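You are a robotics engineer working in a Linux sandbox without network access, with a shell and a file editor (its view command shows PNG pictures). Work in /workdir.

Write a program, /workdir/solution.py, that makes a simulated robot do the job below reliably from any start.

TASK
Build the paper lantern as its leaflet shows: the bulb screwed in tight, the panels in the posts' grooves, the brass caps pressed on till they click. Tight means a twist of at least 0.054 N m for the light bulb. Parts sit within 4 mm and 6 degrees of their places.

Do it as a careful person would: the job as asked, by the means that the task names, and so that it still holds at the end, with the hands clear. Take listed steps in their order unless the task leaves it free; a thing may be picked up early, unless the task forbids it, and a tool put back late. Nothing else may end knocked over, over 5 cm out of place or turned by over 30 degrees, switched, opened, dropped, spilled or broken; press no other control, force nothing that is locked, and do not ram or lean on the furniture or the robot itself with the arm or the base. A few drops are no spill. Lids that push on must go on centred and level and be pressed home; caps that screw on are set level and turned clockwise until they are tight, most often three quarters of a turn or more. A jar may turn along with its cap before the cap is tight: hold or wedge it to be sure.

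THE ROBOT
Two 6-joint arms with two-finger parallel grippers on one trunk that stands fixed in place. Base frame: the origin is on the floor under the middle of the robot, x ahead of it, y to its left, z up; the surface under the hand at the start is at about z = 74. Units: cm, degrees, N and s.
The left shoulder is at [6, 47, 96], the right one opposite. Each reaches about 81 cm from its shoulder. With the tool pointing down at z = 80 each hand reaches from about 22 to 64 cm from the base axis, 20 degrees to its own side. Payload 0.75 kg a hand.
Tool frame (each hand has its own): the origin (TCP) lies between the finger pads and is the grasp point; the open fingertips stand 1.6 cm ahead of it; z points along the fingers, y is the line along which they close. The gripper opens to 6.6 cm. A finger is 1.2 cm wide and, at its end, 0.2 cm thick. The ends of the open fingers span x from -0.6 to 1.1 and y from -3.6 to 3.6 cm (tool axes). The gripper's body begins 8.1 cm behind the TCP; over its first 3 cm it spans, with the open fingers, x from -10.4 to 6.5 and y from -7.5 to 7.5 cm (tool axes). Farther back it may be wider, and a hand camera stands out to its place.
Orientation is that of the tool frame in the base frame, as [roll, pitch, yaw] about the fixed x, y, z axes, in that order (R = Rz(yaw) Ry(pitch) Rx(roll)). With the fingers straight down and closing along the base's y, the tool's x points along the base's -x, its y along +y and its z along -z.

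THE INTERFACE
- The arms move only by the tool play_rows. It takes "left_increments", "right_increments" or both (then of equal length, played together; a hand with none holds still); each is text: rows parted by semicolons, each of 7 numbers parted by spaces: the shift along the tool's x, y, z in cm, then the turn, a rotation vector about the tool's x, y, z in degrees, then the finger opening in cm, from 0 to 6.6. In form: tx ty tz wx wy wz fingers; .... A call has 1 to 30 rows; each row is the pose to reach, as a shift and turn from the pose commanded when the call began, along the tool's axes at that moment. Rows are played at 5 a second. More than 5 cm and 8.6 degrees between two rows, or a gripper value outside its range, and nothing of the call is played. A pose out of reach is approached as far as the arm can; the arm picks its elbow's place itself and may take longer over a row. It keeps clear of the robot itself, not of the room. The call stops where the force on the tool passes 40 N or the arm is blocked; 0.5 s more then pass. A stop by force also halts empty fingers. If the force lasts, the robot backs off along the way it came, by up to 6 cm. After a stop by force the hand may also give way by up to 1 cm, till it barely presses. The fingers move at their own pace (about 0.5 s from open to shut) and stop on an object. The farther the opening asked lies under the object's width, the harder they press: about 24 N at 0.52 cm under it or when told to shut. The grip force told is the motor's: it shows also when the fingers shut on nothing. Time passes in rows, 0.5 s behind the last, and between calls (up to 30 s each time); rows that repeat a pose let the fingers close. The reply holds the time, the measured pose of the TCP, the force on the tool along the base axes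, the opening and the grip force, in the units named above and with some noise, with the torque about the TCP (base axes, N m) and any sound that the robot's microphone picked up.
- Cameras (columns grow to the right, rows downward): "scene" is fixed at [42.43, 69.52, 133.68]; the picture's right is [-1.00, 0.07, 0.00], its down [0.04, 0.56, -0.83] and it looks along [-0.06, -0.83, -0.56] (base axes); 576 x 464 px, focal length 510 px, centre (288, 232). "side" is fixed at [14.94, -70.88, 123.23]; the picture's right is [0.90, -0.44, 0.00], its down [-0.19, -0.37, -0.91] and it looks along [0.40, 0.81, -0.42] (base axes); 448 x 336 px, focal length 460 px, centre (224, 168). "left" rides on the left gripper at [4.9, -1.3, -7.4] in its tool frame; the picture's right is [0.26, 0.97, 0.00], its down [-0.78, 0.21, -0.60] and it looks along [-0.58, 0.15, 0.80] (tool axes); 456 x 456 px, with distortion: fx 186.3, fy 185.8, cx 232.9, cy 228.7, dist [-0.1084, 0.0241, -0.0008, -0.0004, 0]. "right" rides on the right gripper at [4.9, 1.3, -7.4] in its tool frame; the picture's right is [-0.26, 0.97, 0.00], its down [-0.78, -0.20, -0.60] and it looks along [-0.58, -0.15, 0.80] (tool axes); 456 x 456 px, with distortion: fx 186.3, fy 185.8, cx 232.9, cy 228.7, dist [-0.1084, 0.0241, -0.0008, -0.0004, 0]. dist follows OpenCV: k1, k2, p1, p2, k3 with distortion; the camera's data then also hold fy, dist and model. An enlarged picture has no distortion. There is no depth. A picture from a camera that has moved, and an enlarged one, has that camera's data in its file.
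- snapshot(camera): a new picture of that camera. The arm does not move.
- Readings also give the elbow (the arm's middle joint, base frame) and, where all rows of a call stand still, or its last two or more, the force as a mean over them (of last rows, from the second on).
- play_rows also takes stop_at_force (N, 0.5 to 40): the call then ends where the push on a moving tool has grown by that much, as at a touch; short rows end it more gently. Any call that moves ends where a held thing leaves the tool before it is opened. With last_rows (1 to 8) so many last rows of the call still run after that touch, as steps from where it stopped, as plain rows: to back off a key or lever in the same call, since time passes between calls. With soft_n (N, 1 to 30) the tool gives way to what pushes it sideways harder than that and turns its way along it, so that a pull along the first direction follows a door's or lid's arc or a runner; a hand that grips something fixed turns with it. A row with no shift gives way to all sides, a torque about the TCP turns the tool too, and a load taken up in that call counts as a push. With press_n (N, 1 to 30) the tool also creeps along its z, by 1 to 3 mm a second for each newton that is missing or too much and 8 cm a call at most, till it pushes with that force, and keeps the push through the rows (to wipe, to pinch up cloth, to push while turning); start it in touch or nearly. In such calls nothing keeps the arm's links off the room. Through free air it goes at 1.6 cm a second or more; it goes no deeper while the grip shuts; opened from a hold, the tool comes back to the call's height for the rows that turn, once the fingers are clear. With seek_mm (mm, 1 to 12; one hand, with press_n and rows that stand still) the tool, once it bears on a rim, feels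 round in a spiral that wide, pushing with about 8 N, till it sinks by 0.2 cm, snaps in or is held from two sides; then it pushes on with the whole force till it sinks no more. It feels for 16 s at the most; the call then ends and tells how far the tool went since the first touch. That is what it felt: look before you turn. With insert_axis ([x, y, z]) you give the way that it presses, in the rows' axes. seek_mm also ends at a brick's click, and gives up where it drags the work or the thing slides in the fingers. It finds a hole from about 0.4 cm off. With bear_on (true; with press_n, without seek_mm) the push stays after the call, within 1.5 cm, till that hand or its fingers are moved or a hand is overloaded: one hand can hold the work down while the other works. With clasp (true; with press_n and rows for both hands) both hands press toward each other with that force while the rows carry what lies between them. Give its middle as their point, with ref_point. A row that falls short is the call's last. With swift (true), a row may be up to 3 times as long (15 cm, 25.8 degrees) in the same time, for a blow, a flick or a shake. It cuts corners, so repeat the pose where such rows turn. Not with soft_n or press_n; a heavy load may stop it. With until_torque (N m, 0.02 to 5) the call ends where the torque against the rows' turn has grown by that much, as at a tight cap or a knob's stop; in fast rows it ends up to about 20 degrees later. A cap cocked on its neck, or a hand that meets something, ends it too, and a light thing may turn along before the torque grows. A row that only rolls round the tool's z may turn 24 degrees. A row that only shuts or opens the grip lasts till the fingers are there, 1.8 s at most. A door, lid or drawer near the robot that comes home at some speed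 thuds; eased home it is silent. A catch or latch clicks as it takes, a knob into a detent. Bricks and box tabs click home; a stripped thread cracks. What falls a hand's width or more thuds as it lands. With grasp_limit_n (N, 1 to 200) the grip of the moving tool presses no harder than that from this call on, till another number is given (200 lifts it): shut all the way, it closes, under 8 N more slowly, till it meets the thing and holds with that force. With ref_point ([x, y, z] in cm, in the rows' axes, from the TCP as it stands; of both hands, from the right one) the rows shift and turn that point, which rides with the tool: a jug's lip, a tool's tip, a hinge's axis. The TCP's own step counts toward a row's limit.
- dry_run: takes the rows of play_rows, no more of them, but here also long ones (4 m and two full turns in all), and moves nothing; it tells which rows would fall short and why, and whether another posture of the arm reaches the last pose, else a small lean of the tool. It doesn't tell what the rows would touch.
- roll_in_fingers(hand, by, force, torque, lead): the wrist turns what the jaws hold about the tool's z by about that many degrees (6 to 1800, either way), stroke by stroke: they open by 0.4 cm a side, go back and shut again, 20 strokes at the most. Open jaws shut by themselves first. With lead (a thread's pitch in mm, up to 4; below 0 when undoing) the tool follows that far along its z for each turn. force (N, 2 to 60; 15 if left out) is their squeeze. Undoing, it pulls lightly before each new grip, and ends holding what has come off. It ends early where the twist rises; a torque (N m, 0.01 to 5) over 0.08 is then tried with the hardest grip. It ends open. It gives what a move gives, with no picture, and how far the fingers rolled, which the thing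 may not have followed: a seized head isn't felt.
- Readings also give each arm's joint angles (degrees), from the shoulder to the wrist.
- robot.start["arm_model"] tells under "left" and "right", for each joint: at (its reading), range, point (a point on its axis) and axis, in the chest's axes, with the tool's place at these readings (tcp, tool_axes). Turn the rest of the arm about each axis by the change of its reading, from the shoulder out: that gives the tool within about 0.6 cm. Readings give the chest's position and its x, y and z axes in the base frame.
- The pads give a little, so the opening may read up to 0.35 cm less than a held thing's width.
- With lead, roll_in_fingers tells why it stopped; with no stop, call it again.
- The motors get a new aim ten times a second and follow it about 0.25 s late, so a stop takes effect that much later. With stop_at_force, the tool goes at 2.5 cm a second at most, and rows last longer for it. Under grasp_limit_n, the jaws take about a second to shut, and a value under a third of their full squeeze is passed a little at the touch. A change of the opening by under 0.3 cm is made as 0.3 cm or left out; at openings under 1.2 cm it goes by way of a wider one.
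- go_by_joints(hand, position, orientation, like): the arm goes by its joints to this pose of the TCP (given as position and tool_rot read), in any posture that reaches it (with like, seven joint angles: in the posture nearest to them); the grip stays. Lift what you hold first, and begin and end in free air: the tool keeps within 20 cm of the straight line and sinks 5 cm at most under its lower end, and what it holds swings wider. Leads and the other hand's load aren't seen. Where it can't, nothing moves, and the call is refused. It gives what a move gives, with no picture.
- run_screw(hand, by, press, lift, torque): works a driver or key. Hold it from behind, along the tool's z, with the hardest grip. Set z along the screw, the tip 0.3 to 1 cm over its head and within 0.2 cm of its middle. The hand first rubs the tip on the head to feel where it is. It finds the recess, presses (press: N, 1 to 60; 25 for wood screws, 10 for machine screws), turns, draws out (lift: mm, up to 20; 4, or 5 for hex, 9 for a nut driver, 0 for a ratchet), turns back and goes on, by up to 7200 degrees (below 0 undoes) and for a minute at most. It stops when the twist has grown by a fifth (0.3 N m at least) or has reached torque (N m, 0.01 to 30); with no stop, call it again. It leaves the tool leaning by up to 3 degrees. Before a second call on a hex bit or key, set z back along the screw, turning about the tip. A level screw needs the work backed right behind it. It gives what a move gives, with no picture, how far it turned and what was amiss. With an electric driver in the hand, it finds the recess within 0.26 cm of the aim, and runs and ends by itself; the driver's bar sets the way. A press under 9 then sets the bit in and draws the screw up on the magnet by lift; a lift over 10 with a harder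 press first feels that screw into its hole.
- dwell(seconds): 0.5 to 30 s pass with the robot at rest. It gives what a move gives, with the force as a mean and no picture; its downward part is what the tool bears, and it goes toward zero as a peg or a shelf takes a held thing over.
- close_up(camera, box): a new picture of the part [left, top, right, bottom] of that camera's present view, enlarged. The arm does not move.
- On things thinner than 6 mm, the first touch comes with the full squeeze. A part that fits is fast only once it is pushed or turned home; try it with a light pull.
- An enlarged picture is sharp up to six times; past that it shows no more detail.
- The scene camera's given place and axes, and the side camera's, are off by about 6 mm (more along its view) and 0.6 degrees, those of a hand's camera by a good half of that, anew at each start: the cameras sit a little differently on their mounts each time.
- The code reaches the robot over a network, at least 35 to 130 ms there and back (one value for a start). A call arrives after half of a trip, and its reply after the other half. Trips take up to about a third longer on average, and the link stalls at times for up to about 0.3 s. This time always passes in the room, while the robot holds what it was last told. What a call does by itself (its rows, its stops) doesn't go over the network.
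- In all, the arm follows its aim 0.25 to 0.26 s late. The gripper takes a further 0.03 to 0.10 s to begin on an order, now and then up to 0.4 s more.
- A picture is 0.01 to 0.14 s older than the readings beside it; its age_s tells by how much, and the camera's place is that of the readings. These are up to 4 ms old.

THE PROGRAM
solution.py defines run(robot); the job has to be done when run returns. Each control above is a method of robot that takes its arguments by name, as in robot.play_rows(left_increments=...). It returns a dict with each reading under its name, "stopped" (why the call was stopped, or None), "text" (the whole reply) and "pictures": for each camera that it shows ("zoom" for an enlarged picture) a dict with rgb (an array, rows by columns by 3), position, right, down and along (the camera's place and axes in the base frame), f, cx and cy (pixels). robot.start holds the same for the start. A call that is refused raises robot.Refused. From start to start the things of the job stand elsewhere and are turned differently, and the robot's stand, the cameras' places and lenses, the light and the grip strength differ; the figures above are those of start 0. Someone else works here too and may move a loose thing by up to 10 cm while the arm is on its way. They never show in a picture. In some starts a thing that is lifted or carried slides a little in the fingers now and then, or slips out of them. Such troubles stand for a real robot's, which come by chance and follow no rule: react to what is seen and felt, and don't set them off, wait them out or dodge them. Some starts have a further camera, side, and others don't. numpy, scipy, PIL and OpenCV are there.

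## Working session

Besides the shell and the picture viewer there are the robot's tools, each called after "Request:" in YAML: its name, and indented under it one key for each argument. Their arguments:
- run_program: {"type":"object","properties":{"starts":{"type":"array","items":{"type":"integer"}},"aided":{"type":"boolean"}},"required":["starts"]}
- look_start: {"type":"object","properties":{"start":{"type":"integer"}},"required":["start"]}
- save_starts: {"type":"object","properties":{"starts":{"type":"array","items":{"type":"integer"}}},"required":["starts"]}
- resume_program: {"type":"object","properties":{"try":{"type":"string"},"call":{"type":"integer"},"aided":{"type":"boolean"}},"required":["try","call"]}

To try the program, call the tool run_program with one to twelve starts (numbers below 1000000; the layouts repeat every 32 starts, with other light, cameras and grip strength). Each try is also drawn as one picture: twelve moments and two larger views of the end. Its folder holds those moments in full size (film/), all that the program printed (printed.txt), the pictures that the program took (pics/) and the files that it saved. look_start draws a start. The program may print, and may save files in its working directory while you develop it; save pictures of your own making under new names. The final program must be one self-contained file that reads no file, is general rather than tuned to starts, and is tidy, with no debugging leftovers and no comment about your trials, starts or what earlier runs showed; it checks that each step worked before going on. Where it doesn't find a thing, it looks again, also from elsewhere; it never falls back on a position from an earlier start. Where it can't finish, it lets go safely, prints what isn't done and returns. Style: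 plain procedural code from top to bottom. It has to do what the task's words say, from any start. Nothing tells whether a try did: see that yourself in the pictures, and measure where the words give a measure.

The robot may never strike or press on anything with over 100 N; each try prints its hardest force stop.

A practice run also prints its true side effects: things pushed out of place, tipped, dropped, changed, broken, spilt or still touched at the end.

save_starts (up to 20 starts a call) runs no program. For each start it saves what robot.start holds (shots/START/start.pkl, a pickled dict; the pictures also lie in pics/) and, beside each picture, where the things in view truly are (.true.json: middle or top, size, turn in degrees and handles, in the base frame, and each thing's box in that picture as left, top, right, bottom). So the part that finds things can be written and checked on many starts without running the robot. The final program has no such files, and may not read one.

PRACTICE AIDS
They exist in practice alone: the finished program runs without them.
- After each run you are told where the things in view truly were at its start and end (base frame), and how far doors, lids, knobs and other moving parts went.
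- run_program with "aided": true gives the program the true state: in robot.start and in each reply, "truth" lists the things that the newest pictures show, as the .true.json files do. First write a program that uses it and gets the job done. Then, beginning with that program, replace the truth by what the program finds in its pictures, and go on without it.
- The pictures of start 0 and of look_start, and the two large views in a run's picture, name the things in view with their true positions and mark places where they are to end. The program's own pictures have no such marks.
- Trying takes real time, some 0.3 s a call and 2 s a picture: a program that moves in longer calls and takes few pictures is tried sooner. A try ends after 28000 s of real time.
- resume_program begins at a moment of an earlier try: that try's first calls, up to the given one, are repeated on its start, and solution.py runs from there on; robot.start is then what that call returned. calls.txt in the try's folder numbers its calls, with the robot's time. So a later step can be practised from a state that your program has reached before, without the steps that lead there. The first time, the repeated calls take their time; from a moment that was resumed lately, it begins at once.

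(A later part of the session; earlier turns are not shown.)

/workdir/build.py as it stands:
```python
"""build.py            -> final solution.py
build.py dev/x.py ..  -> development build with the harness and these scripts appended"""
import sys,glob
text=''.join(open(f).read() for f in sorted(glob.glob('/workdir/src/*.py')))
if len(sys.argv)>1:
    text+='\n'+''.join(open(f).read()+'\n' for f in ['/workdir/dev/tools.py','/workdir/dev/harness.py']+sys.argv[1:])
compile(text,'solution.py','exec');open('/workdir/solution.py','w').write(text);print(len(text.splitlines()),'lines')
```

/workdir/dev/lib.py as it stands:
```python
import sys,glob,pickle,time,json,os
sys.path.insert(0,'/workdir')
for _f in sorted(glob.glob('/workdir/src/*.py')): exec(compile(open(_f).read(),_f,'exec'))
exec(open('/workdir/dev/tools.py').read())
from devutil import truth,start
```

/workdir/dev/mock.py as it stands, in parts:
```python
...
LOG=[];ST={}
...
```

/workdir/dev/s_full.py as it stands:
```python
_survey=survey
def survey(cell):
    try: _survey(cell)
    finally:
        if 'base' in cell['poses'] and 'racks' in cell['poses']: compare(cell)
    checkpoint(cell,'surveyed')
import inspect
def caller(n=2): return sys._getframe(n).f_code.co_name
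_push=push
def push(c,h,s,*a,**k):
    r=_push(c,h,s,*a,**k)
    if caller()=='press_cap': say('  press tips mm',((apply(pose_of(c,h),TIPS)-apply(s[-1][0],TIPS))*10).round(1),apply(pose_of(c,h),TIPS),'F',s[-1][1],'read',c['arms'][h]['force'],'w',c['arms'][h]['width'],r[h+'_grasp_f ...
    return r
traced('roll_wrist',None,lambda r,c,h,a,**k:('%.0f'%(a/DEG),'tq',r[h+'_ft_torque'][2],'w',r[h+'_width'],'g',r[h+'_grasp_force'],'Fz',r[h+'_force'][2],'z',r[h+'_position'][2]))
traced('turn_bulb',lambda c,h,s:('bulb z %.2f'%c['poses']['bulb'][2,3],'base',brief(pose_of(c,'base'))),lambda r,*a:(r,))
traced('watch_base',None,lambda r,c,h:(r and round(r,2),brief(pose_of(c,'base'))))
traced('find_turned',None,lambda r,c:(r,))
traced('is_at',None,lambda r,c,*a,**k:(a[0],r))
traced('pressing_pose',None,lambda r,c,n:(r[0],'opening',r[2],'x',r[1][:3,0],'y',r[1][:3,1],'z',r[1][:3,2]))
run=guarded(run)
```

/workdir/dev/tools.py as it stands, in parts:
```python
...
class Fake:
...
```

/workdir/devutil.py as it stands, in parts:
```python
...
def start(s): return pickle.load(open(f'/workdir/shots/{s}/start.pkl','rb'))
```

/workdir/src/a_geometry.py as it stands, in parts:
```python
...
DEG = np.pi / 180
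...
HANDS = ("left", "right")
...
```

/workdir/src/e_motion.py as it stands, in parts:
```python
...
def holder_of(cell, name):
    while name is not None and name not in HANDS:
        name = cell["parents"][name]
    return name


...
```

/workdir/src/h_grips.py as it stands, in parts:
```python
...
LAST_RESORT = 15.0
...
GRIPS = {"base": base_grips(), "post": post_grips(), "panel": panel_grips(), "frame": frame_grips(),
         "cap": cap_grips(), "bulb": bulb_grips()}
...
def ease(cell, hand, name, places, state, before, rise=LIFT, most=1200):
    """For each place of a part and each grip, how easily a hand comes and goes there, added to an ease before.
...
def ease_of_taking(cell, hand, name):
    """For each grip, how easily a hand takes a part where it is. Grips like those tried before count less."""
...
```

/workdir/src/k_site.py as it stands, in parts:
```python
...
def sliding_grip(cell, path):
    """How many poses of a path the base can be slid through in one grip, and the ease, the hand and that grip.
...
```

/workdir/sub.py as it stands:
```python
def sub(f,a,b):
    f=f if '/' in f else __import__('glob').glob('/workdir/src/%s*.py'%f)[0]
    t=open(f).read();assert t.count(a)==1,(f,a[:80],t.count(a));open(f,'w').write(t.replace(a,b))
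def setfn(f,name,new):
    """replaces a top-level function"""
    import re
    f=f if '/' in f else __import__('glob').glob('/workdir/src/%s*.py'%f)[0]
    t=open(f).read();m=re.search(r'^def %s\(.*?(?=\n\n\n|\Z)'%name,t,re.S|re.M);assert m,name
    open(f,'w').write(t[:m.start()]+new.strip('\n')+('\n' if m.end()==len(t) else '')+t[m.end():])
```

```bash
cd /workdir; cat /tmp/bash_jobs.1000/b380f653be8d/rc 2>/dev/null; cat /tmp/bash_jobs.1000/b380f653be8d/stdout; ps aux | grep mock.py | grep -v grep | awk '{print $10,$NF}'; nproc
```

```text
0
2899 lines
                                                              ~~~^^^^^^^^^^^^^^^^
                                                              ~~~^^^^^^^^^^^^^^^^
                                                              ~~~^^^^^^^^^^^^^^^^
                                                              ~~~^^^^^^^^^^^^^^^^
                                                              ~~~^^^^^^^^^^^^^^^^
                                                              ~~~^^^^^^^^^^^^^^^^
                                                              ~~~^^^^^^^^^^^^^^^^
                                                              ~~~^^^^^^^^^^^^^^^^
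                                                              ~~~^^^^^^^^^^^^^^^^
                                                              ~~~^^^^^^^^^^^^^^^^
                                                              ~~~^^^^^^^^^^^^^^^^
                                                              ~~~^^^^^^^^^^^^^^^^
                                                              ~~~^^^^^^^^^^^^^^^^
                                                              ~~~^^^^^^^^^^^^^^^^
                                                              ~~~^^^^^^^^^^^^^^^^
                                                              ~~~^^^^^^^^^^^^^^^^
                                                              ~~~~~~~~~~~~^^^^^^^^^^^^
                                                              ~~~~~~~~~~~~^^^^^^^^^^^^
                                                              ~~~~~~~~~~~~^^^^^^^^^^^^
                                                              ~~~~~~~~~~~~^^^^^^^^^^^^
                                                              ~~~~~~~~~~~~^^^^^^^^^^^^
                                                              ~~~~~~~~~~~~^^^^^^^^^^^^
                                                              ~~~~~~~~~~~~^^^^^^^^^^^^
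                                                              ~~~~~~~~~~~~^^^^^^^^^^^^
                                                              ~~~~~~~~~~~~^^^^^^^^^^^^
                                                              ~~~~~~~~~~~~^^^^^^^^^^^^
                                                              ~~~~~~~~~~~~^^^^^^^^^^^^
                                                              ~~~~~~~~~~~~^^^^^^^^^^^^
                                                              ~~~~~~~~~~~~^^^^^^^^^^^^
                                                              ~~~~~~~~~~~~^^^^^^^^^^^^
                                                              ~~~~~~~~~~~~^^^^^^^^^^^^
                                                              ~~~~~~~~~~~~^^^^^^^^^^^^
                                   ~~~~^^^^^^^^^^^^^^^^^^^^^^^^^^^^^^^^^^^^^^^^^^^^^^^^
                                   ~~~~^^^^^^^^^^^^^^^^^^^^^^^^^^^^^^^^^^^^^^^^^^^^^^^^
                                   ~~~~^^^^^^^^^^^^^^^^^^^^^^^^^^^^^^^^^^^^^^^^^^^^^^^^
                                   ~~~~^^^^^^^^^^^^^^^^^^^^^^^^^^^^^^^^^^^^^^^^^^^^^^^^
                                   ~~~~^^^^^^^^^^^^^^^^^^^^^^^^^^^^^^^^^^^^^^^^^^^^^^^^
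                                   ~~~~^^^^^^^^^^^^^^^^^^^^^^^^^^^^^^^^^^^^^^^^^^^^^^^^
                                   ~~~~^^^^^^^^^^^^^^^^^^^^^^^^^^^^^^^^^^^^^^^^^^^^^^^^
                                   ~~~~^^^^^^^^^^^^^^^^^^^^^^^^^^^^^^^^^^^^^^^^^^^^^^^^
                                   ~~~~^^^^^^^^^^^^^^^^^^^^^^^^^^^^^^^^^^^^^^^^^^^^^^^^
                                   ~~~~^^^^^^^^^^^^^^^^^^^^^^^^^^^^^^^^^^^^^^^^^^^^^^^^
                                   ~~~~^^^^^^^^^^^^^^^^^^^^^^^^^^^^^^^^^^^^^^^^^^^^^^^^
                                   ~~~~^^^^^^^^^^^^^^^^^^^^^^^^^^^^^^^^^^^^^^^^^^^^^^^^
                                   ~~~~^^^^^^^^^^^^^^^^^^^^^^^^^^^^^^^^^^^^^^^^^^^^^^^^
                                   ~~~~^^^^^^^^^^^^^^^^^^^^^^^^^^^^^^^^^^^^^^^^^^^^^^^^
                                   ~~~~^^^^^^^^^^^^^^^^^^^^^^^^^^^^^^^^^^^^^^^^^^^^^^^^
                                   ~~~~^^^^^^^^^^^^^^^^^^^^^^^^^^^^^^^^^^^^^^^^^^^^^^^^
                            ~~~~~^^^^^^
                            ~~~~~^^^^^^
                            ~~~~~^^^^^^
                            ~~~~~^^^^^^
                            ~~~~~^^^^^^
                            ~~~~~^^^^^^
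                            ~~~~~^^^^^^
                            ~~~~~^^^^^^
                            ~~~~~^^^^^^
                            ~~~~~^^^^^^
                            ~~~~~^^^^^^
                            ~~~~~^^^^^^
                            ~~~~~^^^^^^
                            ~~~~~^^^^^^
                            ~~~~~^^^^^^
                            ~~~~~^^^^^^
    LOG.clear();ST.clear();ST['truth']=truth(s);t=time.time();run(Fake(start(s)))
    LOG.clear();ST.clear();ST['truth']=truth(s);t=time.time();run(Fake(start(s)))
    LOG.clear();ST.clear();ST['truth']=truth(s);t=time.time();run(Fake(start(s)))
    LOG.clear();ST.clear();ST['truth']=truth(s);t=time.time();run(Fake(start(s)))
    LOG.clear();ST.clear();ST['truth']=truth(s);t=time.time();run(Fake(start(s)))
    LOG.clear();ST.clear();ST['truth']=truth(s);t=time.time();run(Fake(start(s)))
    LOG.clear();ST.clear();ST['truth']=truth(s);t=time.time();run(Fake(start(s)))
    LOG.clear();ST.clear();ST['truth']=truth(s);t=time.time();run(Fake(start(s)))
    LOG.clear();ST.clear();ST['truth']=truth(s);t=time.time();run(Fake(start(s)))
    LOG.clear();ST.clear();ST['truth']=truth(s);t=time.time();run(Fake(start(s)))
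    LOG.clear();ST.clear();ST['truth']=truth(s);t=time.time();run(Fake(start(s)))
    LOG.clear();ST.clear();ST['truth']=truth(s);t=time.time();run(Fake(start(s)))
    LOG.clear();ST.clear();ST['truth']=truth(s);t=time.time();run(Fake(start(s)))
    LOG.clear();ST.clear();ST['truth']=truth(s);t=time.time();run(Fake(start(s)))
    LOG.clear();ST.clear();ST['truth']=truth(s);t=time.time();run(Fake(start(s)))
    LOG.clear();ST.clear();ST['truth']=truth(s);t=time.time();run(Fake(start(s)))
    count = 0 if path is None or path_length(path) < 0.5 else sliding_grip(cell, path)[0]
    count = 0 if path is None or path_length(path) < 0.5 else sliding_grip(cell, path)[0]
    count = 0 if path is None or path_length(path) < 0.5 else sliding_grip(cell, path)[0]
    count = 0 if path is None or path_length(path) < 0.5 else sliding_grip(cell, path)[0]
    count = 0 if path is None or path_length(path) < 0.5 else sliding_grip(cell, path)[0]
    count = 0 if path is None or path_length(path) < 0.5 else sliding_grip(cell, path)[0]
    count = 0 if path is None or path_length(path) < 0.5 else sliding_grip(cell, path)[0]
    count = 0 if path is None or path_length(path) < 0.5 else sliding_grip(cell, path)[0]
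    count = 0 if path is None or path_length(path) < 0.5 else sliding_grip(cell, path)[0]
    count = 0 if path is None or path_length(path) < 0.5 else sliding_grip(cell, path)[0]
    count = 0 if path is None or path_length(path) < 0.5 else sliding_grip(cell, path)[0]
    count = 0 if path is None or path_length(path) < 0.5 else sliding_grip(cell, path)[0]
    count = 0 if path is None or path_length(path) < 0.5 else sliding_grip(cell, path)[0]
    count = 0 if path is None or path_length(path) < 0.5 else sliding_grip(cell, path)[0]
    count = 0 if path is None or path_length(path) < 0.5 else sliding_grip(cell, path)[0]
    count = 0 if path is None or path_length(path) < 0.5 else sliding_grip(cell, path)[0]
    persist(cell, set_base, site)
    persist(cell, set_base, site)
    persist(cell, set_base, site)
    persist(cell, set_base, site)
    persist(cell, set_base, site)
    persist(cell, set_base, site)
    persist(cell, set_base, site)
    persist(cell, set_base, site)
    persist(cell, set_base, site)
    persist(cell, set_base, site)
    persist(cell, set_base, site)
    persist(cell, set_base, site)
    persist(cell, set_base, site)
    persist(cell, set_base, site)
    persist(cell, set_base, site)
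    persist(cell, set_base, site)
    return step(cell, *arguments)
    return step(cell, *arguments)
    return step(cell, *arguments)
    return step(cell, *arguments)
    return step(cell, *arguments)
    return step(cell, *arguments)
    return step(cell, *arguments)
    return step(cell, *arguments)
    return step(cell, *arguments)
    return step(cell, *arguments)
    return step(cell, *arguments)
    return step(cell, *arguments)
    return step(cell, *arguments)
    return step(cell, *arguments)
    return step(cell, *arguments)
    return step(cell, *arguments)
    scores = np.minimum.accumulate(ease(cell, hand, "base", path, "taken", before, 0.5))
    scores = np.minimum.accumulate(ease(cell, hand, "base", path, "taken", before, 0.5))
    scores = np.minimum.accumulate(ease(cell, hand, "base", path, "taken", before, 0.5))
    scores = np.minimum.accumulate(ease(cell, hand, "base", path, "taken", before, 0.5))
    scores = np.minimum.accumulate(ease(cell, hand, "base", path, "taken", before, 0.5))
    scores = np.minimum.accumulate(ease(cell, hand, "base", path, "taken", before, 0.5))
    scores = np.minimum.accumulate(ease(cell, hand, "base", path, "taken", before, 0.5))
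    scores = np.minimum.accumulate(ease(cell, hand, "base", path, "taken", before, 0.5))
    scores = np.minimum.accumulate(ease(cell, hand, "base", path, "taken", before, 0.5))
    scores = np.minimum.accumulate(ease(cell, hand, "base", path, "taken", before, 0.5))
    scores = np.minimum.accumulate(ease(cell, hand, "base", path, "taken", before, 0.5))
    scores = np.minimum.accumulate(ease(cell, hand, "base", path, "taken", before, 0.5))
    scores = np.minimum.accumulate(ease(cell, hand, "base", path, "taken", before, 0.5))
    scores = np.minimum.accumulate(ease(cell, hand, "base", path, "taken", before, 0.5))
    scores = np.minimum.accumulate(ease(cell, hand, "base", path, "taken", before, 0.5))
    scores = np.minimum.accumulate(ease(cell, hand, "base", path, "taken", before, 0.5))
    slide_base(cell, path)
    slide_base(cell, path)
    slide_base(cell, path)
    slide_base(cell, path)
    slide_base(cell, path)
    slide_base(cell, path)
    slide_base(cell, path)
    slide_base(cell, path)
    slide_base(cell, path)
    slide_base(cell, path)
    slide_base(cell, path)
    slide_base(cell, path)
    slide_base(cell, path)
    slide_base(cell, path)
    slide_base(cell, path)
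    slide_base(cell, path)
    stage(cell, *arguments)
    stage(cell, *arguments)
    stage(cell, *arguments)
    stage(cell, *arguments)
    stage(cell, *arguments)
    stage(cell, *arguments)
    stage(cell, *arguments)
    stage(cell, *arguments)
    stage(cell, *arguments)
    stage(cell, *arguments)
    stage(cell, *arguments)
    stage(cell, *arguments)
    stage(cell, *arguments)
    stage(cell, *arguments)
    stage(cell, *arguments)
    stage(cell, *arguments)
    tools = places[place] @ grips[grip]
    tools = places[place] @ grips[grip]
    tools = places[place] @ grips[grip]
    tools = places[place] @ grips[grip]
    tools = places[place] @ grips[grip]
    tools = places[place] @ grips[grip]
    tools = places[place] @ grips[grip]
    tools = places[place] @ grips[grip]
    tools = places[place] @ grips[grip]
    tools = places[place] @ grips[grip]
    tools = places[place] @ grips[grip]
    tools = places[place] @ grips[grip]
    tools = places[place] @ grips[grip]
    tools = places[place] @ grips[grip]
    tools = places[place] @ grips[grip]
    tools = places[place] @ grips[grip]
    ~~~~~^^^^^^^^^^^^^^^^^^
    ~~~~~^^^^^^^^^^^^^^^^^^
    ~~~~~^^^^^^^^^^^^^^^^^^
    ~~~~~^^^^^^^^^^^^^^^^^^
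    ~~~~~^^^^^^^^^^^^^^^^^^
    ~~~~~^^^^^^^^^^^^^^^^^^
    ~~~~~^^^^^^^^^^^^^^^^^^
    ~~~~~^^^^^^^^^^^^^^^^^^
    ~~~~~^^^^^^^^^^^^^^^^^^
    ~~~~~^^^^^^^^^^^^^^^^^^
    ~~~~~^^^^^^^^^^^^^^^^^^
    ~~~~~^^^^^^^^^^^^^^^^^^
    ~~~~~^^^^^^^^^^^^^^^^^^
    ~~~~~^^^^^^^^^^^^^^^^^^
    ~~~~~^^^^^^^^^^^^^^^^^^
    ~~~~~^^^^^^^^^^^^^^^^^^
    ~~~~~~~^^^^^^^^^^^^^^^^^^^^^^
    ~~~~~~~^^^^^^^^^^^^^^^^^^^^^^
    ~~~~~~~^^^^^^^^^^^^^^^^^^^^^^
    ~~~~~~~^^^^^^^^^^^^^^^^^^^^^^
    ~~~~~~~^^^^^^^^^^^^^^^^^^^^^^
    ~~~~~~~^^^^^^^^^^^^^^^^^^^^^^
    ~~~~~~~^^^^^^^^^^^^^^^^^^^^^^
    ~~~~~~~^^^^^^^^^^^^^^^^^^^^^^
    ~~~~~~~^^^^^^^^^^^^^^^^^^^^^^
    ~~~~~~~^^^^^^^^^^^^^^^^^^^^^^
    ~~~~~~~^^^^^^^^^^^^^^^^^^^^^^
    ~~~~~~~^^^^^^^^^^^^^^^^^^^^^^
    ~~~~~~~^^^^^^^^^^^^^^^^^^^^^^
    ~~~~~~~^^^^^^^^^^^^^^^^^^^^^^
    ~~~~~~~^^^^^^^^^^^^^^^^^^^^^^
    ~~~~~~~^^^^^^^^^^^^^^^^^^^^^^
    ~~~~~~~~~~^^^^^^^^^^^^
    ~~~~~~~~~~^^^^^^^^^^^^
    ~~~~~~~~~~^^^^^^^^^^^^
    ~~~~~~~~~~^^^^^^^^^^^^
    ~~~~~~~~~~^^^^^^^^^^^^
    ~~~~~~~~~~^^^^^^^^^^^^
    ~~~~~~~~~~^^^^^^^^^^^^
    ~~~~~~~~~~^^^^^^^^^^^^
    ~~~~~~~~~~^^^^^^^^^^^^
    ~~~~~~~~~~^^^^^^^^^^^^
    ~~~~~~~~~~^^^^^^^^^^^^
    ~~~~~~~~~~^^^^^^^^^^^^
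    ~~~~~~~~~~^^^^^^^^^^^^
    ~~~~~~~~~~^^^^^^^^^^^^
    ~~~~~~~~~~^^^^^^^^^^^^
    ~~~~~~~~~~^^^^^^^^^^^^
  File "/workdir/dev/mock.py", line 53, in <module>
  File "/workdir/dev/mock.py", line 53, in <module>
  File "/workdir/dev/mock.py", line 53, in <module>
  File "/workdir/dev/mock.py", line 53, in <module>
  File "/workdir/dev/mock.py", line 53, in <module>
  File "/workdir/dev/mock.py", line 53, in <module>
  File "/workdir/dev/mock.py", line 53, in <module>
  File "/workdir/dev/mock.py", line 53, in <module>
  File "/workdir/dev/mock.py", line 53, in <module>
  File "/workdir/dev/mock.py", line 53, in <module>
  File "/workdir/dev/mock.py", line 53, in <module>
  File "/workdir/dev/mock.py", line 53, in <module>
  File "/workdir/dev/mock.py", line 53, in <module>
  File "/workdir/dev/mock.py", line 53, in <module>
  File "/workdir/dev/mock.py", line 53, in <module>
  File "/workdir/dev/mock.py", line 53, in <module>
  File "/workdir/src/h_grips.py", line 101, in ease
  File "/workdir/src/h_grips.py", line 101, in ease
  File "/workdir/src/h_grips.py", line 101, in ease
  File "/workdir/src/h_grips.py", line 101, in ease
  File "/workdir/src/h_grips.py", line 101, in ease
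  File "/workdir/src/h_grips.py", line 101, in ease
  File "/workdir/src/h_grips.py", line 101, in ease
  File "/workdir/src/h_grips.py", line 101, in ease
  File "/workdir/src/h_grips.py", line 101, in ease
  File "/workdir/src/h_grips.py", line 101, in ease
  File "/workdir/src/h_grips.py", line 101, in ease
  File "/workdir/src/h_grips.py", line 101, in ease
  File "/workdir/src/h_grips.py", line 101, in ease
  File "/workdir/src/h_grips.py", line 101, in ease
  File "/workdir/src/h_grips.py", line 101, in ease
  File "/workdir/src/h_grips.py", line 101, in ease
  File "/workdir/src/k_site.py", line 206, in slide_base
  File "/workdir/src/k_site.py", line 206, in slide_base
  File "/workdir/src/k_site.py", line 206, in slide_base
  File "/workdir/src/k_site.py", line 206, in slide_base
  File "/workdir/src/k_site.py", line 206, in slide_base
  File "/workdir/src/k_site.py", line 206, in slide_base
  File "/workdir/src/k_site.py", line 206, in slide_base
  File "/workdir/src/k_site.py", line 206, in slide_base
  File "/workdir/src/k_site.py", line 206, in slide_base
  File "/workdir/src/k_site.py", line 206, in slide_base
  File "/workdir/src/k_site.py", line 206, in slide_base
  File "/workdir/src/k_site.py", line 206, in slide_base
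  File "/workdir/src/k_site.py", line 206, in slide_base
  File "/workdir/src/k_site.py", line 206, in slide_base
  File "/workdir/src/k_site.py", line 206, in slide_base
  File "/workdir/src/k_site.py", line 206, in slide_base
  File "/workdir/src/k_site.py", line 229, in set_base
  File "/workdir/src/k_site.py", line 229, in set_base
  File "/workdir/src/k_site.py", line 229, in set_base
  File "/workdir/src/k_site.py", line 229, in set_base
  File "/workdir/src/k_site.py", line 229, in set_base
  File "/workdir/src/k_site.py", line 229, in set_base
  File "/workdir/src/k_site.py", line 229, in set_base
  File "/workdir/src/k_site.py", line 229, in set_base
  File "/workdir/src/k_site.py", line 229, in set_base
  File "/workdir/src/k_site.py", line 229, in set_base
  File "/workdir/src/k_site.py", line 229, in set_base
  File "/workdir/src/k_site.py", line 229, in set_base
  File "/workdir/src/k_site.py", line 229, in set_base
  File "/workdir/src/k_site.py", line 229, in set_base
  File "/workdir/src/k_site.py", line 229, in set_base
  File "/workdir/src/k_site.py", line 229, in set_base
  File "/workdir/src/k_site.py", line 79, in sliding_grip
  File "/workdir/src/k_site.py", line 79, in sliding_grip
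  File "/workdir/src/k_site.py", line 79, in sliding_grip
  File "/workdir/src/k_site.py", line 79, in sliding_grip
  File "/workdir/src/k_site.py", line 79, in sliding_grip
  File "/workdir/src/k_site.py", line 79, in sliding_grip
  File "/workdir/src/k_site.py", line 79, in sliding_grip
  File "/workdir/src/k_site.py", line 79, in sliding_grip
  File "/workdir/src/k_site.py", line 79, in sliding_grip
  File "/workdir/src/k_site.py", line 79, in sliding_grip
  File "/workdir/src/k_site.py", line 79, in sliding_grip
  File "/workdir/src/k_site.py", line 79, in sliding_grip
  File "/workdir/src/k_site.py", line 79, in sliding_grip
  File "/workdir/src/k_site.py", line 79, in sliding_grip
  File "/workdir/src/k_site.py", line 79, in sliding_grip
  File "/workdir/src/k_site.py", line 79, in sliding_grip
  File "/workdir/src/l_job.py", line 106, in persist
  File "/workdir/src/l_job.py", line 106, in persist
  File "/workdir/src/l_job.py", line 106, in persist
  File "/workdir/src/l_job.py", line 106, in persist
  File "/workdir/src/l_job.py", line 106, in persist
  File "/workdir/src/l_job.py", line 106, in persist
  File "/workdir/src/l_job.py", line 106, in persist
  File "/workdir/src/l_job.py", line 106, in persist
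  File "/workdir/src/l_job.py", line 106, in persist
  File "/workdir/src/l_job.py", line 106, in persist
  File "/workdir/src/l_job.py", line 106, in persist
  File "/workdir/src/l_job.py", line 106, in persist
  File "/workdir/src/l_job.py", line 106, in persist
  File "/workdir/src/l_job.py", line 106, in persist
  File "/workdir/src/l_job.py", line 106, in persist
  File "/workdir/src/l_job.py", line 106, in persist
  File "/workdir/src/l_job.py", line 119, in build
  File "/workdir/src/l_job.py", line 119, in build
  File "/workdir/src/l_job.py", line 119, in build
  File "/workdir/src/l_job.py", line 119, in build
  File "/workdir/src/l_job.py", line 119, in build
  File "/workdir/src/l_job.py", line 119, in build
  File "/workdir/src/l_job.py", line 119, in build
  File "/workdir/src/l_job.py", line 119, in build
  File "/workdir/src/l_job.py", line 119, in build
  File "/workdir/src/l_job.py", line 119, in build
  File "/workdir/src/l_job.py", line 119, in build
  File "/workdir/src/l_job.py", line 119, in build
  File "/workdir/src/l_job.py", line 119, in build
  File "/workdir/src/l_job.py", line 119, in build
  File "/workdir/src/l_job.py", line 119, in build
  File "/workdir/src/l_job.py", line 119, in build
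  File "/workdir/src/l_job.py", line 135, in run
  File "/workdir/src/l_job.py", line 135, in run
  File "/workdir/src/l_job.py", line 135, in run
  File "/workdir/src/l_job.py", line 135, in run
  File "/workdir/src/l_job.py", line 135, in run
  File "/workdir/src/l_job.py", line 135, in run
  File "/workdir/src/l_job.py", line 135, in run
  File "/workdir/src/l_job.py", line 135, in run
  File "/workdir/src/l_job.py", line 135, in run
  File "/workdir/src/l_job.py", line 135, in run
  File "/workdir/src/l_job.py", line 135, in run
  File "/workdir/src/l_job.py", line 135, in run
  File "/workdir/src/l_job.py", line 135, in run
  File "/workdir/src/l_job.py", line 135, in run
  File "/workdir/src/l_job.py", line 135, in run
  File "/workdir/src/l_job.py", line 135, in run
IndexError: index 1 is out of bounds for axis 0 with size 1
IndexError: index 1 is out of bounds for axis 0 with size 1
IndexError: index 1 is out of bounds for axis 0 with size 1
IndexError: index 1 is out of bounds for axis 0 with size 1
IndexError: index 1 is out of bounds for axis 0 with size 1
IndexError: index 1 is out of bounds for axis 0 with size 1
IndexError: index 1 is out of bounds for axis 0 with size 1
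IndexError: index 1 is out of bounds for axis 0 with size 1
IndexError: index 1 is out of bounds for axis 0 with size 1
IndexError: index 1 is out of bounds for axis 0 with size 1
IndexError: index 1 is out of bounds for axis 0 with size 1
IndexError: index 1 is out of bounds for axis 0 with size 1
IndexError: index 1 is out of bounds for axis 0 with size 1
IndexError: index 1 is out of bounds for axis 0 with size 1
IndexError: index 1 is out of bounds for axis 0 with size 1
IndexError: index 1 is out of bounds for axis 0 with size 1
Traceback (most recent call last):
Traceback (most recent call last):
Traceback (most recent call last):
Traceback (most recent call last):
Traceback (most recent call last):
Traceback (most recent call last):
Traceback (most recent call last):
Traceback (most recent call last):
Traceback (most recent call last):
Traceback (most recent call last):
Traceback (most recent call last):
Traceback (most recent call last):
Traceback (most recent call last):
Traceback (most recent call last):
Traceback (most recent call last):
Traceback (most recent call last):

real	11m36.488s
user	21m40.034s
sys	0m43.172s
2
```

```bash
cd /workdir && cat > /tmp/ed18.py <<'E'
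from sub import *
setfn('k_','sliding_grip','''def sliding_grip(cell, path):
    """How many poses of a path the base can be slid through in one grip, and the ease, the hand and that grip.

    With the bulb in, the fingers have to pass under it.
    """
    options = []
    for hand in HANDS:
        before = ease_of_taking(cell, hand, "base")
        if cell["parents"]["bulb"] == "base" and not holder_of(cell, "base"):
            before[GRIPS["base"]["taken"][:, 2, 2] < -np.cos(50 * DEG)] = -np.inf
        scores = np.minimum.accumulate(ease(cell, hand, "base", path, "taken", before, 0.5))
        options += [(k + 1, row.max(), hand, np.argmax(row)) for k, row in enumerate(scores) if row.max() > -np.inf]
    return max(options, key=lambda option: option[0] - 5.5 * (option[1] < -LAST_RESORT), default=(0, -np.inf, None, None))
''')
E
PYTHONPATH=/workdir python3 /tmp/ed18.py && python3 - <<'E'
s=open('/workdir/dev/mock.py').read()
s=s.replace("t=time.time();run(Fake(start(s)))\n","t=time.time()\n    try: run(Fake(start(s)))\n    except Exception:\n        import traceback;LOG.append('CRASH '+' / '.join(traceback.format_exc().splitlines()[-4:])[-300:])\n")
open('/workdir/dev/mock.py','w').write(s)
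E
cat > mockshow <<'E'
#!/bin/bash
sed -E 's/[LR]:(post|panel|cap|frame|bulb) ?[0-9]?\([-0-9,]*\)>\([-0-9,]*\) //g' "$@" | cut -c1-${W:-480} | head -20
E
chmod +x mockshow; python3 build.py dev/s_full.py; (TURN=1 ./mockall 0 12) > /tmp/mock1.txt 2>&1; ./mockshow /tmp/mock1.txt
```

```text
2900 lines
0 t60 len843 SITE (45.5,6.5|0) -20.2 t19 L:base(15,-71)>[49,1](15,-75) L:base(15,-75)>[49,1](15,-75) L:base(15,-75)>[49,1](15,-75) L:base(15,-75)>[49,1](15,-75) R:cap 4(-30,17)>[37,-10](-30,-60) R:bulb(1,-108)>[42,-21](1,90) stroke -10 !! Trouble: there is no room to turn the bulb. stroke -10 !! Trouble: there is no room to turn the bulb. stroke -10 !! Trouble: there is no room to turn the bulb. stroke -10 !! Trouble: there is no room to turn the bulb. stroke -10 !! Trouble: 
12 t227 len3772 SITE (40.5,-4.5|0) -33.6 t100 R:cap 4(-40,114)>[26,-8](50,150) R:cap 2(0,36)>[42,-22](0,-43) R:base(30,45)>[41,-4](30,75) stroke 180 R:cap 1(0,-67)>[56,-15](0,61) R:cap 2(0,-85)>[54,-28](0,9) !! The lantern is built.
```

```bash
cd /workdir; wc -l src/*.py; grep -n "def sliding_grip" -A 95 src/k_site.py | cut -c1-150
```

```text
   179 src/a_geometry.py
   162 src/b_shapes.py
   231 src/c_edges.py
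   183 src/d_estimate.py
   245 src/e_motion.py
   209 src/f_looking.py
   409 src/g_finding.py
   176 src/h_grips.py
   203 src/i_handling.py
   336 src/j_steps.py
   238 src/k_site.py
   139 src/l_job.py
  2710 total
70:def sliding_grip(cell, path):
71-    """How many poses of a path the base can be slid through in one grip, and the ease, the hand and that grip.
72-
73-    With the bulb in, the fingers have to pass under it.
74-    """
75-    options = []
76-    for hand in HANDS:
77-        before = ease_of_taking(cell, hand, "base")
78-        if cell["parents"]["bulb"] == "base" and not holder_of(cell, "base"):
79-            before[GRIPS["base"]["taken"][:, 2, 2] < -np.cos(50 * DEG)] = -np.inf
80-        scores = np.minimum.accumulate(ease(cell, hand, "base", path, "taken", before, 0.5))
81-        options += [(k + 1, row.max(), hand, np.argmax(row)) for k, row in enumerate(scores) if row.max() > -np.inf]
82-    return max(options, key=lambda option: option[0] - 5.5 * (option[1] < -LAST_RESORT), default=(0, -np.inf, None, None))
83-
84-
85-def best_taking(cell, name):
86-    return max(ease_of_taking(cell, hand, name).max() for hand in HANDS)
87-
88-
89-def in_the_way(cell, path):
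90-    """The loose parts that lie on the base's path, or that could no longer be taken with the lantern at its end."""
91-    names = []
92-    for name in loose_parts(cell):
93-        distances = distances_to(body_of(cell, name), path)
94-        if distances[-1] < 1.3 or distances.min() < min(0.6, distances[0] - 0.1) or (
95-                best_taking(imagine_built(cell, path[-1], kind_of(name)), name) < min(-6, best_taking(cell, name) - 2)):
96-            names.append(name)
97-    return names
98-
99-
100-def best_clearing(cell, name, path):
101-    """The best move that takes a part off the base's path."""
102-    kept_free = dict(cell, reserved=[(pose, np.array([block(7.5, 7.5, 0, 3)])) for pose in path[::2]]
103-                     + [(path[-1], np.array([block(9, 9, 0, 20)], float))])
104-    goals = path[-1] @ np.concatenate(GOALS[kind_of(name)])
105-    return best_relay(kept_free, name, goals, imagine_built(cell, path[-1], kind_of(name)))
106-
107-
108-def wall_eases(cell, site):
109-    for kind in ("panel", "post"):
110-        yield fitting_ease(imagine_built(cell, site, kind), kind, site[None], 1200)[0]
111-
112-
113-def site_eases(cell, site, stuck):
114-    """The eases of all that is to be done with the lantern at a site. Those that are soon worked out come first."""
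115-    for name in stuck:
116-        yield best_taking(imagine_built(cell, site, kind_of(name)), name) / 2
117-    clear, path = copy_of(cell), base_path(cell, site)
118-    yield -10 * HOPELESS * (path is None)
119-    if path is None:
120-        return
121-    for name in in_the_way(cell, path):
122-        yield best_clearing(cell, name, path)[0] if name == "frame" else best_taking(cell, name) - RELAY_COST
123-        del clear["poses"][name]
124-    for name in set(parts(clear, *RESTS)) - set(stuck):
125-        yield best_taking(imagine_built(clear, site, kind_of(name)), name) / 2
126-    if not np.allclose(site, pose_of(cell, "base")):
127-        yield -RELAY_COST - np.linalg.norm((path[-1] - path[0])[:3, 3]) / 8 - HOPELESS * (sliding_grip(clear, path)[0] < 3)
128-    over = site @ shift(0, 0, BULB_TIGHT + 6.5)
129-    yield -HOPELESS * (max(free_stroke(imagine_built(clear, site, "bulb"), hand, over)[0] for hand in HANDS) < 50 * DEG)
130-    yield from wall_eases(clear, site)
131-
132-
133-def likely_sites(cell):
134-    """The sites at which the base has room, with a rough ease for each."""
135-    sites = (shift(*table_spots(cell, 1.5).T)[:, None] @ turn_z(all_round(6, np.pi / 2))).reshape(-1, 4, 4)
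136-    nearest = apply(inverse(pose_of(cell, "racks")) @ sites, np.c_[7 * CORNERS, np.zeros(4)])[..., 0].min(1)
137-    sites = np.r_[[pose_of(cell, "base")], sites[(nearest > TABLE_EDGE) & (distances_to(fixed_bodies(cell), sites) > 0.9)]]
138-    upright = (sites @ shift(0, 0, BULB_TIGHT + 5.5))[:, None] @ tool_turn(all_round(3), 0)
139-    scores = np.max([reach_ease(cell, hand, upright, 1, 35 * DEG).max(1) for hand in HANDS], 0)
140-    sites, scores = sites[np.isfinite(scores)], scores[np.isfinite(scores)]
141-    for name in parts(cell, *RESTS):
142-        cost = 20 if name == "frame" else RELAY_COST if best_taking(cell, name) > -np.inf else HOPELESS
143-        scores -= cost * np.clip((3 - distances_to(body_of(cell, name), sites)) / 2, 0, 1)
144-    unbuilt = imagine_built(cell, shift(0, 0, -50), "panel")
145-    scores += np.concatenate([fitting_ease(unbuilt, "panel", sites[k:k + 200], 0) for k in range(0, len(sites), 200)])
146-    return sites, scores + RELAY_COST * np.isclose(sites, pose_of(cell, "base")).all((1, 2))
147-
148-
149-def choose_site(cell):
150-    """Tries the likely sites, those unlike the ones tried before first, till no better one is to be expected."""
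151-    sites, scores = likely_sites(cell)
152-    stuck = [name for name in parts(cell, *RESTS) if best_taking(cell, name) < -LAST_RESORT]
153-    best, best_ease, likeness = pose_of(cell, "base"), -10 * HOPELESS, np.zeros(len(sites))
154-    for count in range(min(len(sites), 300)):
155-        k = np.argmax(scores - likeness)
156-        if scores.max() - 7 < best_ease or count > max(14, -best_ease):
157-            break
158-        total = 0
159-        for term in site_eases(cell, sites[k], stuck):
160-            total += max(term, -10 * HOPELESS if term > -np.inf else -HOPELESS)
161-            if total < best_ease:
162-                break
163-        if total > best_ease:
164-            best, best_ease = sites[k], total
165-        turns = np.abs(wrap(heading(sites[:, :3, 0]) - heading(sites[k, :3, 0]), np.pi / 2))
```

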